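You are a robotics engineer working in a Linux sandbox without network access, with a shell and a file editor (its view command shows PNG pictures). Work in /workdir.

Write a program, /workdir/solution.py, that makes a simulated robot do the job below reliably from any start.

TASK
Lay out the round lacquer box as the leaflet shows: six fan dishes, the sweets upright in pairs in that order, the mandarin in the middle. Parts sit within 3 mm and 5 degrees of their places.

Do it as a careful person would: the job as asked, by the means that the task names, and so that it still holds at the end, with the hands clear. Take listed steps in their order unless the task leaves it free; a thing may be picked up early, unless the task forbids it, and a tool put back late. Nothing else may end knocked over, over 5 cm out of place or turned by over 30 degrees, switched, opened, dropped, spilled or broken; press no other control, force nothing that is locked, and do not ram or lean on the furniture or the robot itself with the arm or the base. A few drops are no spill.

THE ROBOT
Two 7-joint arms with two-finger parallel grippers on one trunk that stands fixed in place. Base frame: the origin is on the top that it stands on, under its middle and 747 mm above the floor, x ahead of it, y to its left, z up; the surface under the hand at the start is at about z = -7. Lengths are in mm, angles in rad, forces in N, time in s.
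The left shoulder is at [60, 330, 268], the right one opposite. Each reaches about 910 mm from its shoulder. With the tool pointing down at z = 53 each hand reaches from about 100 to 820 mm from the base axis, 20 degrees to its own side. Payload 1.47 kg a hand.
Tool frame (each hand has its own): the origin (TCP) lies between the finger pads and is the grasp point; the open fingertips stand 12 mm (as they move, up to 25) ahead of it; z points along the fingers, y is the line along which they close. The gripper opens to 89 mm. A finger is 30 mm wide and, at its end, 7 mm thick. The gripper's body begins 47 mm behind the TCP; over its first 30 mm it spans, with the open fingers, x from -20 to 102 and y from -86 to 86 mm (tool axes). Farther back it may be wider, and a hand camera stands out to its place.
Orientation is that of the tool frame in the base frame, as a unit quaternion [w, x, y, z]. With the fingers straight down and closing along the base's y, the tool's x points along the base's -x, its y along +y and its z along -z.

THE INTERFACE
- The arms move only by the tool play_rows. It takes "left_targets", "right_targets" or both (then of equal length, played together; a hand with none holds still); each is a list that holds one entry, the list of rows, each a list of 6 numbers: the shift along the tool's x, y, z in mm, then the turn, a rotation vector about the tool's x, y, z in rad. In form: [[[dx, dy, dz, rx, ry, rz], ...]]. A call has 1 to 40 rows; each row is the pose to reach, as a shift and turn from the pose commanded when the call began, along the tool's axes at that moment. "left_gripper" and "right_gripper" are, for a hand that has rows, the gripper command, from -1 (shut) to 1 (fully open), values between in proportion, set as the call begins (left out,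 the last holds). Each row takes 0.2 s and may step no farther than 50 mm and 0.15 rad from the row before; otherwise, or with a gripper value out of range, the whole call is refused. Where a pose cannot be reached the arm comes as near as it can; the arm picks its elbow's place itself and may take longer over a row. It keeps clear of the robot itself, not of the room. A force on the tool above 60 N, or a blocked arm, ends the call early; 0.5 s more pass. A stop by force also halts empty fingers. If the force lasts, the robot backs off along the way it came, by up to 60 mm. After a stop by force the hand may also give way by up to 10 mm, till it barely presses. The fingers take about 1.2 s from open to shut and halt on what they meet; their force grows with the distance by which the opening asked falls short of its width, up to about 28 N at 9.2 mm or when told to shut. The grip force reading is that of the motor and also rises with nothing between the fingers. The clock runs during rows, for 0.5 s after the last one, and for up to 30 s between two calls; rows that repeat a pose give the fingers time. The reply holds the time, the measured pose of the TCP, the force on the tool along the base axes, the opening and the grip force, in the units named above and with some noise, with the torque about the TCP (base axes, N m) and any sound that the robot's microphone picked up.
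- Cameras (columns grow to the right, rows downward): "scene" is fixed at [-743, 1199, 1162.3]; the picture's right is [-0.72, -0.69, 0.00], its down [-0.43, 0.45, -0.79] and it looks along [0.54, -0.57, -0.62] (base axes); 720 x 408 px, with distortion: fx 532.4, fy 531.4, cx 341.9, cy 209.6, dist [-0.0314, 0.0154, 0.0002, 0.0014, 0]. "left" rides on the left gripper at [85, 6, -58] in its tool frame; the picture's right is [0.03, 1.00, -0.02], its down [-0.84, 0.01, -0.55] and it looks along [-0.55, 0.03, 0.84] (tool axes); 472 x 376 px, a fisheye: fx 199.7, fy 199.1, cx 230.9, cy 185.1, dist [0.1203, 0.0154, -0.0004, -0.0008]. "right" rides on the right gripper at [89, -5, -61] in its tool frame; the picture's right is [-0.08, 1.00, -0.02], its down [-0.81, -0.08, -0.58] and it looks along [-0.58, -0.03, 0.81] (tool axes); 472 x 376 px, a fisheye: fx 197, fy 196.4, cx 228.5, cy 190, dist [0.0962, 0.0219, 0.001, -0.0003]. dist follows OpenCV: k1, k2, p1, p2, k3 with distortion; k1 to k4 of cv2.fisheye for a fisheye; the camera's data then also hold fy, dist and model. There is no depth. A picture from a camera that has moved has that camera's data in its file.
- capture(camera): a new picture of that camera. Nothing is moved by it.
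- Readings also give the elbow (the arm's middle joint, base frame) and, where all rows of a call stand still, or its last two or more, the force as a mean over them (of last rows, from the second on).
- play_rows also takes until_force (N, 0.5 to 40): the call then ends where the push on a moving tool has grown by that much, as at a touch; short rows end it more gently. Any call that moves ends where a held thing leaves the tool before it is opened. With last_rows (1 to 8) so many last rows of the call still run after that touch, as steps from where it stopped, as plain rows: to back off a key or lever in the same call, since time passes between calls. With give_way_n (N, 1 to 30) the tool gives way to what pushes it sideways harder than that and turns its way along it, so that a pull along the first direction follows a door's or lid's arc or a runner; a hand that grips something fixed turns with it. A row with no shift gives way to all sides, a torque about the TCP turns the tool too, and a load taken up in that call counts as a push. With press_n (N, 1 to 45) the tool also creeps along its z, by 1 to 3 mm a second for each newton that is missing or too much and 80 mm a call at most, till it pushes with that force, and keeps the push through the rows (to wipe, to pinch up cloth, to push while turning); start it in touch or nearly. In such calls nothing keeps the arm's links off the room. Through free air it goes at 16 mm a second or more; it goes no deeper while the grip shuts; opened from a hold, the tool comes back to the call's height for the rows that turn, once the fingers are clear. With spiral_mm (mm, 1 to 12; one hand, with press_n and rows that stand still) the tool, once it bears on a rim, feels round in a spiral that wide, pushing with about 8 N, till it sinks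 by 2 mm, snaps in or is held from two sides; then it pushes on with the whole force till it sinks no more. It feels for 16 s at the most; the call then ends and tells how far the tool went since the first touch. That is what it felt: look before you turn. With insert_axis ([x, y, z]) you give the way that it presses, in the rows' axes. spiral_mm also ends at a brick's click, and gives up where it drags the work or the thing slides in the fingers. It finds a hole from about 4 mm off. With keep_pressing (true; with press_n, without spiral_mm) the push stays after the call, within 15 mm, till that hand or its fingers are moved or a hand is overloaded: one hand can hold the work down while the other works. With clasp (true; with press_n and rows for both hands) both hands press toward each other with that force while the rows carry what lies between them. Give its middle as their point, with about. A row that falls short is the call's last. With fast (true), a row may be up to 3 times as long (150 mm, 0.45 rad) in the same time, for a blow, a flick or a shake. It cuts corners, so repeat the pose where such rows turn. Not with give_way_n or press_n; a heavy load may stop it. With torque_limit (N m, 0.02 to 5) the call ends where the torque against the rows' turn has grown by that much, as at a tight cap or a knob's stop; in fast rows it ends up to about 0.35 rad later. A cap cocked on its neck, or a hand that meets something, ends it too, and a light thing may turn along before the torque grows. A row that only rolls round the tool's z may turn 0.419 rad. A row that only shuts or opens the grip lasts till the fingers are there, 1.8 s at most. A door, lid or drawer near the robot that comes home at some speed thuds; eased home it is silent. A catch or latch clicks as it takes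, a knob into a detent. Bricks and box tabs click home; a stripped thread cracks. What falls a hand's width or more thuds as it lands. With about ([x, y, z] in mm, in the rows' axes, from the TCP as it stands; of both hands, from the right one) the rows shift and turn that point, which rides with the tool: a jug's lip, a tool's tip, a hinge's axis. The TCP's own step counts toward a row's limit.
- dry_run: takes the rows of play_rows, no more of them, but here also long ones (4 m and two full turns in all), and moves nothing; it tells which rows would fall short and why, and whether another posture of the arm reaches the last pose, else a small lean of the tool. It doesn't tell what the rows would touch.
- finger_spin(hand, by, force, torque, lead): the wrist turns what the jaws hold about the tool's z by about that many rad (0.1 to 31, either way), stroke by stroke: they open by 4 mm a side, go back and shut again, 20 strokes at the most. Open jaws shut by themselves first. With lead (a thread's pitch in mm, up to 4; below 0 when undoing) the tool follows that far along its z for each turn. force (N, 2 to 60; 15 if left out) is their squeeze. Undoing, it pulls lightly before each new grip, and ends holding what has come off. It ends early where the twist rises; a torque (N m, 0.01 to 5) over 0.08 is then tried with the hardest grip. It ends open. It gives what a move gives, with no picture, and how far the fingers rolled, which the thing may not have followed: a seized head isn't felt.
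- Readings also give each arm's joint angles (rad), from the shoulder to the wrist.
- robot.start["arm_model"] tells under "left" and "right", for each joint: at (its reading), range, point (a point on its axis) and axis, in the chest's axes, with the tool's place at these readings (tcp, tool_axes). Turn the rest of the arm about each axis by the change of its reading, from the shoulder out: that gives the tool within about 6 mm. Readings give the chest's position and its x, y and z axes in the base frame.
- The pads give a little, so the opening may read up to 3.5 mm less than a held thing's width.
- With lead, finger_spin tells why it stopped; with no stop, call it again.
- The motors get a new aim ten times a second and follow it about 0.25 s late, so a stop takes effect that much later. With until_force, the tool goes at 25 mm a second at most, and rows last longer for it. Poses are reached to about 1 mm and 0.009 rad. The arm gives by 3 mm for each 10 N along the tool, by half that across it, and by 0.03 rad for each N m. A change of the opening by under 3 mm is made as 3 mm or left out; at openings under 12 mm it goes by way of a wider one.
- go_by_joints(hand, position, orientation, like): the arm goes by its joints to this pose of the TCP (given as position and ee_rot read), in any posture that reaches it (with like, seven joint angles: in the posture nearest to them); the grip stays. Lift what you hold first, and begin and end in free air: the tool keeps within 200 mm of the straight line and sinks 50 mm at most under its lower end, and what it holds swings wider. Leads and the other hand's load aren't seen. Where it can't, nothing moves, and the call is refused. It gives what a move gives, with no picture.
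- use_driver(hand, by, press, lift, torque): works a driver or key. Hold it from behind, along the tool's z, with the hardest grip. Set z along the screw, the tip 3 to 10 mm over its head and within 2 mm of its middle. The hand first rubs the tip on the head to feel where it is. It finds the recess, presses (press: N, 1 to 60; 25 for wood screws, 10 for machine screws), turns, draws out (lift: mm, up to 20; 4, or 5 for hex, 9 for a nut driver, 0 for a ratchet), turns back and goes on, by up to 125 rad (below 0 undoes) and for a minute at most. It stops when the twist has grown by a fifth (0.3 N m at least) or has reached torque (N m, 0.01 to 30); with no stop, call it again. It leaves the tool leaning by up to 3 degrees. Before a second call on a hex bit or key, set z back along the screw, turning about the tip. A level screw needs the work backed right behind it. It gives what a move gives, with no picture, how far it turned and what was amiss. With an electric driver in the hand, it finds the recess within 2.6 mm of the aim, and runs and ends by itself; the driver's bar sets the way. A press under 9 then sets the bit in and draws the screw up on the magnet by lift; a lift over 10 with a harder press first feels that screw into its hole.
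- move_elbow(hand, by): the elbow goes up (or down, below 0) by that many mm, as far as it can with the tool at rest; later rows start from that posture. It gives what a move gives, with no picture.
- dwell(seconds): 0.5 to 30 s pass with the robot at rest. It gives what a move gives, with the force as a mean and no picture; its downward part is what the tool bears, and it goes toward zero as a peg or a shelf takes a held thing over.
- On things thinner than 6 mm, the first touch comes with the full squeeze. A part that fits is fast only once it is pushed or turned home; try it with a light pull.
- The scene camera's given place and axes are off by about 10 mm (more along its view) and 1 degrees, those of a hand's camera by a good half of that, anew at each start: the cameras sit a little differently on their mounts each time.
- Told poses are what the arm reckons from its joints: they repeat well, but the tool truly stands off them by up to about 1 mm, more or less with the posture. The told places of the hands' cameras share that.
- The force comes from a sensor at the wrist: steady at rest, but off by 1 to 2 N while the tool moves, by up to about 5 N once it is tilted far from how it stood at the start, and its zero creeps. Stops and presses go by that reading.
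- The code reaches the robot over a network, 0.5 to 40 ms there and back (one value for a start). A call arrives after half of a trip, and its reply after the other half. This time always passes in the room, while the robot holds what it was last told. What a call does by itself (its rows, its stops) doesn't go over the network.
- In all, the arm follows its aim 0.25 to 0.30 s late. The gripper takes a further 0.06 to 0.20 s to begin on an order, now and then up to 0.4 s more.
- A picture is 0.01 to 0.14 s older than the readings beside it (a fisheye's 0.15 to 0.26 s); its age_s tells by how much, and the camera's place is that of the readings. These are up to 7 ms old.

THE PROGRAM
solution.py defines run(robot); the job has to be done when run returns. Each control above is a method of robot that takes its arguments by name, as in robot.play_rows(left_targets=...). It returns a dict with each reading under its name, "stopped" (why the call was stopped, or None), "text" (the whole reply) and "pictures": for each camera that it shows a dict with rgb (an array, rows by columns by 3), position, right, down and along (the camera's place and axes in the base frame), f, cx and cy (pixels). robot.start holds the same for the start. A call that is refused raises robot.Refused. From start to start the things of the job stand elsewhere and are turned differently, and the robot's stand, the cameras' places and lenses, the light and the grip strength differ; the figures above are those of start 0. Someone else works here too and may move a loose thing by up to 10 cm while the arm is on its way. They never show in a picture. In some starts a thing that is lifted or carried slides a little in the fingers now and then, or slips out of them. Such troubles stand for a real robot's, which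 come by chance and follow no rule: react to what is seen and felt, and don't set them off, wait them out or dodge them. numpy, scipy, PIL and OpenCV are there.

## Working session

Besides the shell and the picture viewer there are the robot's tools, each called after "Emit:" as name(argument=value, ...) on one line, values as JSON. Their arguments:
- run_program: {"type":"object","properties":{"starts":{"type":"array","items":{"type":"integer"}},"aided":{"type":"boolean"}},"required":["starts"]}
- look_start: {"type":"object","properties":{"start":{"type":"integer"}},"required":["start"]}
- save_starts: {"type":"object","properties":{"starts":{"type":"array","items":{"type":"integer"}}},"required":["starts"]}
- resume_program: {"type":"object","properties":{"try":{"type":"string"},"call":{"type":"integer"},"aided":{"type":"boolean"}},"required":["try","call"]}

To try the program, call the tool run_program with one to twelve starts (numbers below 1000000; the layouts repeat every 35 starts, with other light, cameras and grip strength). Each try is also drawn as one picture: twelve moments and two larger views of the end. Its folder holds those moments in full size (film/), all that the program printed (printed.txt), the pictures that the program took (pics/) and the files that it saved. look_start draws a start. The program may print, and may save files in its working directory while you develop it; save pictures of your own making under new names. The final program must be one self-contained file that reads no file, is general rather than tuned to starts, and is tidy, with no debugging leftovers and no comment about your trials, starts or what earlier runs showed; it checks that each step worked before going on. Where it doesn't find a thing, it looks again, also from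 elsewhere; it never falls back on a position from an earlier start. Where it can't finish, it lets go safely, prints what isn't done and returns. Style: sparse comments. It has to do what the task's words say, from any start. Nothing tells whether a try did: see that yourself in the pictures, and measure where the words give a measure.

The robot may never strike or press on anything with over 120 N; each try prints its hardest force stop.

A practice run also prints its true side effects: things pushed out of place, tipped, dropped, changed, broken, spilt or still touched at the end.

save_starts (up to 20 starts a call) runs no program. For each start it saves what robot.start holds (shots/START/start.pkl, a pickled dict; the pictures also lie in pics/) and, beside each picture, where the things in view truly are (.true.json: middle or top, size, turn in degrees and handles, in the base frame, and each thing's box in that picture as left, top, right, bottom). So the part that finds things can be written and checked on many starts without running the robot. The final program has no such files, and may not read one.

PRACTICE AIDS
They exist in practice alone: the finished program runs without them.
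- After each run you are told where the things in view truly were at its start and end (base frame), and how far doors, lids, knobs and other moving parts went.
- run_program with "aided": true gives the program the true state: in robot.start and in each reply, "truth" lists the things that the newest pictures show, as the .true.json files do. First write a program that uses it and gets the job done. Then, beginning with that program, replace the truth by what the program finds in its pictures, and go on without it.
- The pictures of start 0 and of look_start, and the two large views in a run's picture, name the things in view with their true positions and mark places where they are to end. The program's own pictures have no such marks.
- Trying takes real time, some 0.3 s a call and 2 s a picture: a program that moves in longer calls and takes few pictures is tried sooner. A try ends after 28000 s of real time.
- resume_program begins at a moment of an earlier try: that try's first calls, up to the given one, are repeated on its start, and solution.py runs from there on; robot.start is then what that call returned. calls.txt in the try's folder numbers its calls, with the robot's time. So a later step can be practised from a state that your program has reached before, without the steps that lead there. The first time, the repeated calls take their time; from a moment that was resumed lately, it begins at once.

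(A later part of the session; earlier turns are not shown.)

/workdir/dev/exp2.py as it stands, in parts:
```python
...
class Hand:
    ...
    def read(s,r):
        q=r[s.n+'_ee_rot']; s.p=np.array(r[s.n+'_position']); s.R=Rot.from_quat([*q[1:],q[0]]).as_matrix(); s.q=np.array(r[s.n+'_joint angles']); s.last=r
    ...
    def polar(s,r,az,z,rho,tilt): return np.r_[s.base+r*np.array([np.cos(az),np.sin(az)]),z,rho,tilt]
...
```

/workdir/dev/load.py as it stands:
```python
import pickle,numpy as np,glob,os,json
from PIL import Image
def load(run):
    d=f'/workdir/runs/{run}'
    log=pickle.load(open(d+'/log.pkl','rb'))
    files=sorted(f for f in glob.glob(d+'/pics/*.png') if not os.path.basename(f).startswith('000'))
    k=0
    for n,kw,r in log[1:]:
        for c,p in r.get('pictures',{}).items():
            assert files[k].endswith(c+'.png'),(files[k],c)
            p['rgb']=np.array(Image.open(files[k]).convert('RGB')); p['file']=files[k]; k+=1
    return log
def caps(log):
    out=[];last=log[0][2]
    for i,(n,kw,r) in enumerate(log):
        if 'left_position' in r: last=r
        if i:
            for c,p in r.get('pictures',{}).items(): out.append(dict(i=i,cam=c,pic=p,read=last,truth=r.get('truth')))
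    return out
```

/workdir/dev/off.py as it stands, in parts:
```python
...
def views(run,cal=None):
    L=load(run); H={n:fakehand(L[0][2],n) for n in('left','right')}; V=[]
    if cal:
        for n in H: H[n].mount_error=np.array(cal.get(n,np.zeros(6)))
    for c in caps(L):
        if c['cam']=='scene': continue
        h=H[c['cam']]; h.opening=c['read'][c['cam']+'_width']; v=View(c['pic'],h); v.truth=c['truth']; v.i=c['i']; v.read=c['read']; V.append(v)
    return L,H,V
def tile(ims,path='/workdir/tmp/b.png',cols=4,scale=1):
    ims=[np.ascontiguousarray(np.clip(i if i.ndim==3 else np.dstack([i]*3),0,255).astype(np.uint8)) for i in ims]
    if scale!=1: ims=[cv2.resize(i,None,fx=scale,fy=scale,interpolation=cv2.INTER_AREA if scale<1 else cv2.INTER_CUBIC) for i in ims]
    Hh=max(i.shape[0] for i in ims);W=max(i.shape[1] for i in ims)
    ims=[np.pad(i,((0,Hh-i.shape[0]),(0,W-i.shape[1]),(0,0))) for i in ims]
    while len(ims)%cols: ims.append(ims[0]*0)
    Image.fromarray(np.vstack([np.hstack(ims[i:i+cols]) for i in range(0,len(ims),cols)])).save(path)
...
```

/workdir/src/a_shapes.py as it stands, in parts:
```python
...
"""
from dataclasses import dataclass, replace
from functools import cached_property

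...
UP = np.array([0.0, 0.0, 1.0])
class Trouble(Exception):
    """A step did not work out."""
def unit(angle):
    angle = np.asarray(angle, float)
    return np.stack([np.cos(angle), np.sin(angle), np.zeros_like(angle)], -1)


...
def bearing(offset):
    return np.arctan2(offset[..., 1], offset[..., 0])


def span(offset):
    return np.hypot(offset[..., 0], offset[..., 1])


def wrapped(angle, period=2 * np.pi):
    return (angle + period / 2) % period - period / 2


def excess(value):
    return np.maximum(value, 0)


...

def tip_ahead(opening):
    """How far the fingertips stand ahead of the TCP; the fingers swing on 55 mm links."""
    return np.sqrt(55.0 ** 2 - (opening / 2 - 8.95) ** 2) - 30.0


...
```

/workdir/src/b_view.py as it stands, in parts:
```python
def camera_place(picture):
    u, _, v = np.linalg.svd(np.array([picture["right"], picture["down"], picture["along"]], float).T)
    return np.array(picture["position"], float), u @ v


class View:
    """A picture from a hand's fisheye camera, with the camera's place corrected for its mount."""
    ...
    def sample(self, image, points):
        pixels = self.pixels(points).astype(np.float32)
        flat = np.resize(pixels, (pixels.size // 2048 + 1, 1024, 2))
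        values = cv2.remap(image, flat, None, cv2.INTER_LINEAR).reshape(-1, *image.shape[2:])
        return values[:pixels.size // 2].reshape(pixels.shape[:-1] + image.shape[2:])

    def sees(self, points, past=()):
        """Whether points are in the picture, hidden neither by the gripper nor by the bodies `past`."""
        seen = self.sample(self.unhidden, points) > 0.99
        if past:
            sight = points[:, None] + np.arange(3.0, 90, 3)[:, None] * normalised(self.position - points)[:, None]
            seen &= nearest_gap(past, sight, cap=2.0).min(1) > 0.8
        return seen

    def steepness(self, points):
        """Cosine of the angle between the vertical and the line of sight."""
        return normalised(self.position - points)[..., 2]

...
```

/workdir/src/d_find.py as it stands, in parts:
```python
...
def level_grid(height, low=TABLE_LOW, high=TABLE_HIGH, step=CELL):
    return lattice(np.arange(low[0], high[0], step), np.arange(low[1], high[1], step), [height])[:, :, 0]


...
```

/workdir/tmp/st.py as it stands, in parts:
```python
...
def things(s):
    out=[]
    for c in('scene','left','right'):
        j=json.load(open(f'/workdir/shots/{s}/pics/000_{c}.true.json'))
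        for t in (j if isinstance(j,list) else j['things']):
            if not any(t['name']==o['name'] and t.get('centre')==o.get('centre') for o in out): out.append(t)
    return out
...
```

View /workdir/start0/pics/000_scene.png

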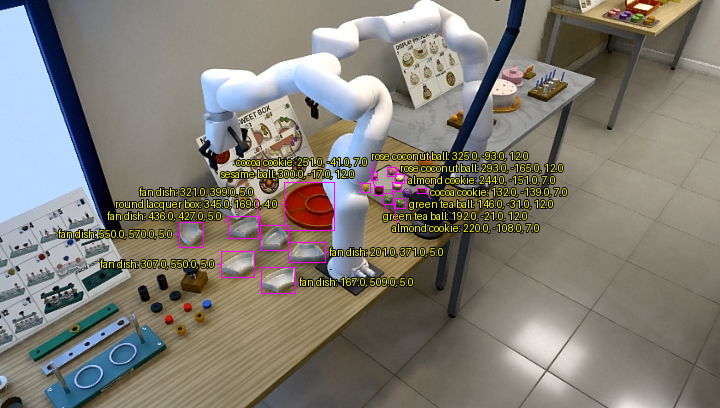

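```bash
cd /workdir && ls runs && cat runs/011_start1/calls.txt | cut -c1-150 | head -60 && cat tmp/d.py tmp/s.py && python -c "
import sys; sys.path.insert(0,'tmp')
from st import *
for t in things(0): print(t)
" | cut -c1-260
```

```text
002_start1
004_start0
005_start0
006_start0
007_start0
008_start0
009_start0
010_start0
011_start0
011_start1
011_start15
011_start19
011_start7
011_start9
012_start0
1 1.2 s play_rows
2 5.9 s play_rows
3 9.4 s play_rows
4 10.4 s play_rows
5 14.7 s play_rows
6 14.7 s capture
7 17.8 s play_rows
8 17.9 s capture
9 20.6 s play_rows
10 20.6 s capture
11 22.8 s play_rows
12 22.8 s capture
13 26.5 s play_rows
14 26.5 s capture
15 29.5 s play_rows
16 29.5 s capture
17 34.6 s play_rows
18 36.4 s play_rows
19 36.4 s capture
20 39.9 s play_rows
21 39.9 s capture
22 41.5 s play_rows
23 41.5 s capture
24 43.3 s play_rows
25 48.0 s play_rows
26 50.7 s play_rows
27 50.8 s capture
28 53.7 s play_rows
29 53.7 s capture
30 56.5 s play_rows
31 56.5 s capture
32 58.4 s play_rows
33 58.4 s capture
34 62.0 s play_rows
35 62.0 s capture
36 65.2 s play_rows
37 65.2 s capture
38 72.6 s play_rows
exec(open('/workdir/dev/off.py').read())
import time
ims=[]
for s in (0,1,7,9,15,19):
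    L,H,V,S,B=setup011(s); t=time.time()
    D=find_dishes(S,B.at[2],B.scale); t=time.time()-t; T=[dish_truth(t) for t in truths(V,['dish'])]
    o=f'{s} t{t:.1f} wood {H["left"].wood}{H["right"].wood} '
    for sc,d in D[:10]:
        k=min(T,key=lambda t:span(t.at-d.at)); e=span(k.at-d.at)
        o+=f' {sc:.2f}:'+(f'{e:.0f}/{np.degrees(wrapped(k.yaw-d.yaw)):.0f}' if e<30 else f'X{d.at[:2].astype(int)}')
    print(o)
    n=sum(bare_table(v,B.at[2]).astype(int) for v in S)
    g=table_grid(TABLE_LOW,TABLE_HIGH,CELL,B.at[2]); w=[v.sees(g)*v.steepness(g)**12+1e-9 for v in S]
    im=sum(v.sample(v.rgb,g)*k[...,None] for v,k in zip(S,w))/sum(w)[...,None]
    ims+=[im[::-1,::-1],(np.minimum(n,3)*80)[::-1,::-1]]
tile(ims,cols=4)
exec(open('/workdir/dev/off.py').read())
import time
def best(V,P,n=2): return sorted(V,key=lambda v:-v.sees(P+15*BOX_CIRCLE).mean()*v.steepness(P)**2/np.linalg.norm(v.position-P))[:n]
ims=[]
for s in (0,1,7,9,15,19):
    L,H,V,S,B=setup011(s); t=time.time()
    D=find_rounds(V,(0,B.at[1]-600),(560,B.at[1]-100),B.at[2]+14*B.scale,15.5*B.scale,0.04); T=truths(V,['ball','cookie','puff'])
    o=f'{s} n{len(T)}'; row=[]
    for sc,p in D[:22]:
        k=min(T,key=lambda t:span(t['centre']-p)); e=span(k['centre']-p); W=best(V,p)
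        f,sh=max((fit_round(W,Thing(n,np.r_[p[:2],B.at[2]+TRAY_FLOOR*B.scale]),B.scale) for n in('ball','cookie')),key=lambda x:x[1])
        o+=f' {sc:.2f}/{sh:.2f}{f.kind[0]}'+(f':{k["name"][0]}{span(k["centre"]-f.at):.1f}' if e<12 else '')
        g=lattice(np.arange(-30,30,.75),np.arange(-30,30,.75),[0])[:,:,0]+p; row.append(W[0].sample(W[0].rgb,g))
    print(o); ims.append(np.hstack(row))
    D=find_dishes(S,B.at[2],B.scale); T=[dish_truth(t) for t in truths(V,['dish'])]; o='   dish'
    for sc,d in D[:11]:
        f,_,sh=fit_dish(best(S,d.at),d,B.scale,(9,6,4,3)); k=min(T,key=lambda t:span(t.at-d.at))
        o+=f' {sc:.2f}/{sh:.2f}'+(f':{span(k.at-f.at):.1f},{np.degrees(wrapped(k.yaw-f.yaw)):.1f}' if span(k.at-d.at)<30 else 'X')
    print(o)
tile(ims,cols=1)
{'name': 'round lacquer box', 'centre': [345.0, 169.0, 4.0], 'size': [255.0, 255.0, 20.0], 'yaw': -86.0, 'tilt': 0, 'foot_top_z': [-7.0, 14.0], 'box': [284, 182, 334, 230]}
{'name': 'fan dish', 'centre': [201.0, 371.0, 5.0], 'size': [113.0, 68.0, 24.0], 'yaw': 47.0, 'tilt': 0, 'foot_top_z': [-7.0, 17.0], 'box': [288, 242, 325, 262]}
{'name': 'fan dish', 'centre': [167.0, 509.0, 5.0], 'size': [113.0, 68.0, 24.0], 'yaw': -104.0, 'tilt': 0, 'foot_top_z': [-7.0, 17.0], 'box': [261, 267, 295, 293]}
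{'name': 'fan dish', 'centre': [321.0, 399.0, 5.0], 'size': [113.0, 68.0, 24.0], 'yaw': -73.0, 'tilt': 0, 'foot_top_z': [-7.0, 17.0], 'box': [260, 225, 288, 250]}
{'name': 'fan dish', 'centre': [307.0, 550.0, 5.0], 'size': [113.0, 68.0, 24.0], 'yaw': -100.0, 'tilt': 0, 'foot_top_z': [-7.0, 17.0], 'box': [221, 251, 254, 277]}
{'name': 'fan dish', 'centre': [436.0, 427.0, 5.0], 'size': [113.0, 68.0, 24.0], 'yaw': -96.0, 'tilt': 0, 'foot_top_z': [-7.0, 17.0], 'box': [228, 216, 258, 238]}
{'name': 'fan dish', 'centre': [550.0, 570.0, 5.0], 'size': [113.0, 68.0, 24.0], 'yaw': -18.0, 'tilt': 0, 'foot_top_z': [-7.0, 17.0], 'box': [179, 222, 203, 247]}
{'name': 'sesame ball', 'centre': [300.0, -17.0, 12.0], 'size': [32.0, 32.0, 29.0], 'yaw': -140.0, 'tilt': 0, 'foot_top_z': [-2.0, 26.0], 'box': [361, 183, 370, 192]}
{'name': 'green tea ball', 'centre': [146.0, -31.0, 12.0], 'size': [32.0, 32.0, 29.0], 'yaw': 80.0, 'tilt': 0, 'foot_top_z': [-2.0, 26.0], 'box': [395, 198, 405, 208]}
{'name': 'green tea ball', 'centre': [192.0, -21.0, 12.0], 'size': [32.0, 32.0, 29.0], 'yaw': -65.0, 'tilt': 0, 'foot_top_z': [-2.0, 26.0], 'box': [383, 193, 393, 204]}
{'name': 'cocoa cookie', 'centre': [132.0, -139.0, 7.0], 'size': [34.0, 34.0, 18.0], 'yaw': -103.0, 'tilt': 0, 'foot_top_z': [-2.0, 16.0], 'box': [417, 188, 426, 193]}
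{'name': 'cocoa cookie', 'centre': [251.0, -41.0, 7.0], 'size': [34.0, 34.0, 18.0], 'yaw': 94.0, 'tilt': 0, 'foot_top_z': [-2.0, 16.0], 'box': [374, 186, 383, 195]}
{'name': 'rose coconut ball', 'centre': [293.0, -165.0, 12.0], 'size': [32.0, 32.0, 29.0], 'yaw': 4.0, 'tilt': 0, 'foot_top_z': [-2.0, 26.0], 'box': [387, 167, 396, 176]}
{'name': 'rose coconut ball', 'centre': [325.0, -93.0, 12.0], 'size': [32.0, 32.0, 29.0], 'yaw': -21.0, 'tilt': 0, 'foot_top_z': [-2.0, 26.0], 'box': [371, 172, 377, 180]}
{'name': 'almond cookie', 'centre': [244.0, -151.0, 7.0], 'size': [34.0, 34.0, 18.0], 'yaw': -132.0, 'tilt': 0, 'foot_top_z': [-2.0, 16.0], 'box': [395, 174, 404, 183]}
{'name': 'almond cookie', 'centre': [220.0, -108.0, 7.0], 'size': [34.0, 34.0, 18.0], 'yaw': -129.0, 'tilt': 0, 'foot_top_z': [-2.0, 16.0], 'box': [392, 182, 401, 191]}
```

```bash
cd /workdir && cat > tmp/m.py <<'EOF'
exec(open('/workdir/dev/off.py').read())
ims=[]
c=pickle.load(open('/workdir/tmp/cal2.pkl','rb'))
for s in (0,7,15,19):
    L,H,V=views(f'011_start{s}',{n:c[s,n][:6] for n in('left','right') if (s,n) in c})
    S=[v for n in H for v in [w for w in V if w.hand.name==n][:3]]
    g=level_grid(0,step=2.5); w=[v.sees(g)*excess(v.steepness(g))**12+1e-9 for v in S]
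    im=sum(v.sample(v.rgb,g)*k[...,None] for v,k in zip(S,w))/sum(w)[...,None]
    ims+=[im[::-1,::-1]]
tile(ims,cols=2)
EOF
python tmp/m.py
```

```text
(no output)
```

View /workdir/tmp/b.png

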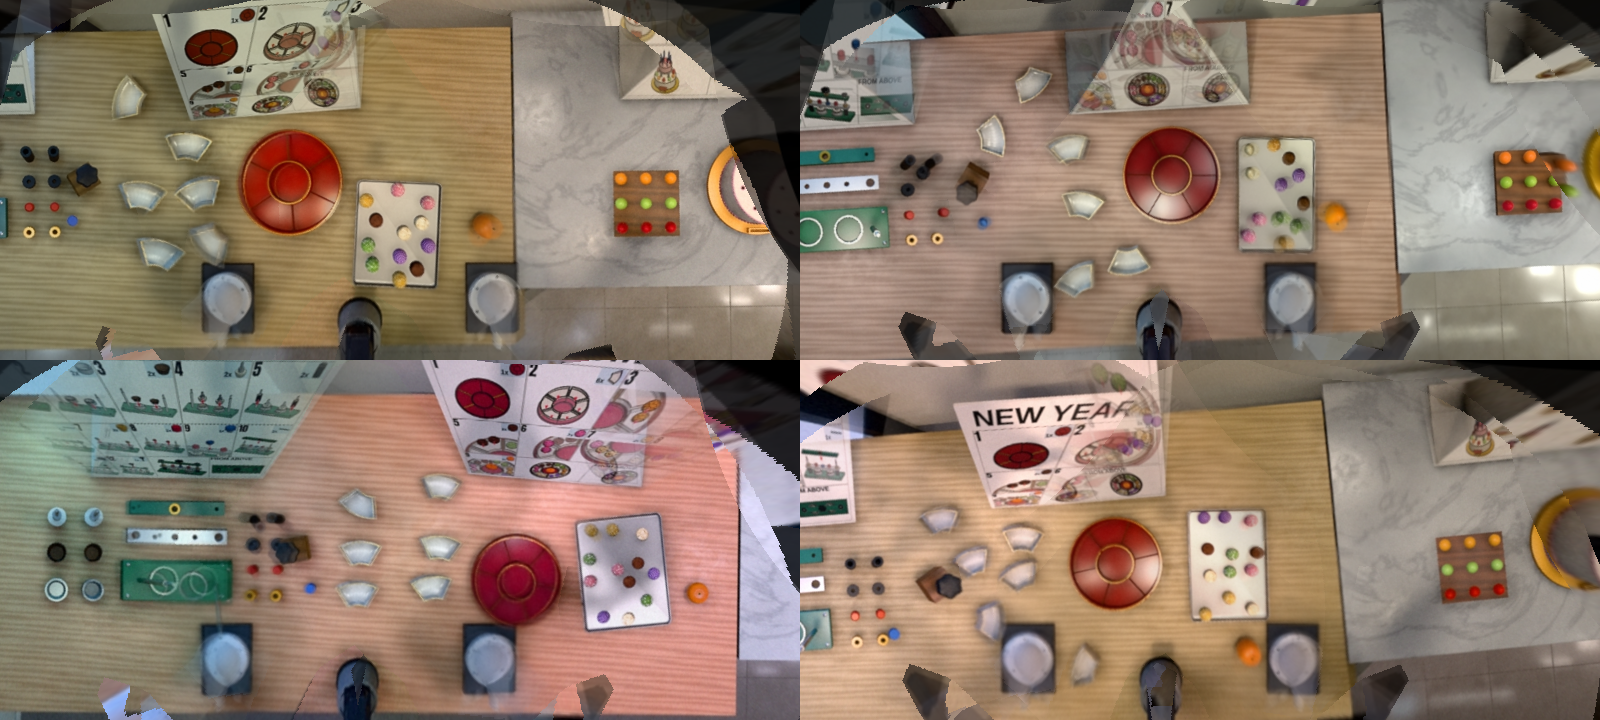

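```bash
cd /workdir && python - <<'EOF'
import pickle,sys,collections,numpy as np
sys.path.insert(0,'tmp')
L=pickle.load(open('runs/012_start0/log.pkl','rb'))
d=[r for n,k,r in L if n=='dry_run']
print(d[0].keys())
seen=set()
for r in d:
    key=''.join(c for c in r['text'] if not c.isdigit())[:90]
    if key not in seen and len(seen)<6: seen.add(key); print('-',r['text'][:420])
p=[r for n,k,r in L if n=='play_rows'][3]; print(p.keys())
print([ (j['range']) for j in L[0][2]['arm_model']['left']['joints']] if 'joints' in L[0][2]['arm_model']['left'] else L[0][2]['arm_model']['left'].keys())
from st import *
names=collections.Counter()
for s in range(35):
    for t in things(s):
        names[t['name']]+=1
        if t.get('tilt',0)>1: print(s,t)
print(names)
EOF
```

```text
dict_keys(['stopped', 'text', 'right hand would fall short', 'pictures'])
- right hand would fall short: row 9, 10 (row 9: the arm would meet the robot's body; short by 98.0 mm and 0.0 rad; no clear posture reaches the last pose from here)
- right hand would fall short: row 7, 8 (row 7: joint 2, 4, 7 at its end (1 is at the shoulder); short by 49.0 mm and 0.017 rad; no clear posture reaches the last pose from here)
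- right hand would fall short: row 5, 6 (row 5: joint 2, 4 at its end (1 is at the shoulder); short by 49.0 mm and 0.0 rad; no clear posture reaches the last pose from here)
- right hand would fall short: row 8, 9 (row 8: joint 4 at its end (1 is at the shoulder); short by 34.0 mm and 0.0 rad; no clear posture reaches the last pose from here)
- every row is in reach
- right hand would fall short: row 11 (row 11: the arm would meet the robot's body; short by 56.0 mm and 0.0 rad; another posture of the arm reaches the last pose)
dict_keys(['stopped', 'text', 'clock', 'left_position', 'left_ee_rot', 'left_force', 'left_torque', 'left_width', 'left_finger_force', 'left_joint angles', 'left_elbow', 'right_position', 'right_ee_rot', 'right_force', 'right_torque', 'right_width', 'right_finger_force', 'right_joint angles', 'right_elbow', "right joints allow a turn about the tool's z of", 'chest position', 'chest axes', 'pictures'])
dict_keys(['at', 'range', 'point', 'axis', 'slides', 'tcp', 'tool_axes'])
Counter({'fan dish': 210, 'green tea ball': 70, 'cocoa cookie': 70, 'rose coconut ball': 70, 'sesame ball': 69, 'almond cookie': 36, 'round lacquer box': 35})
```

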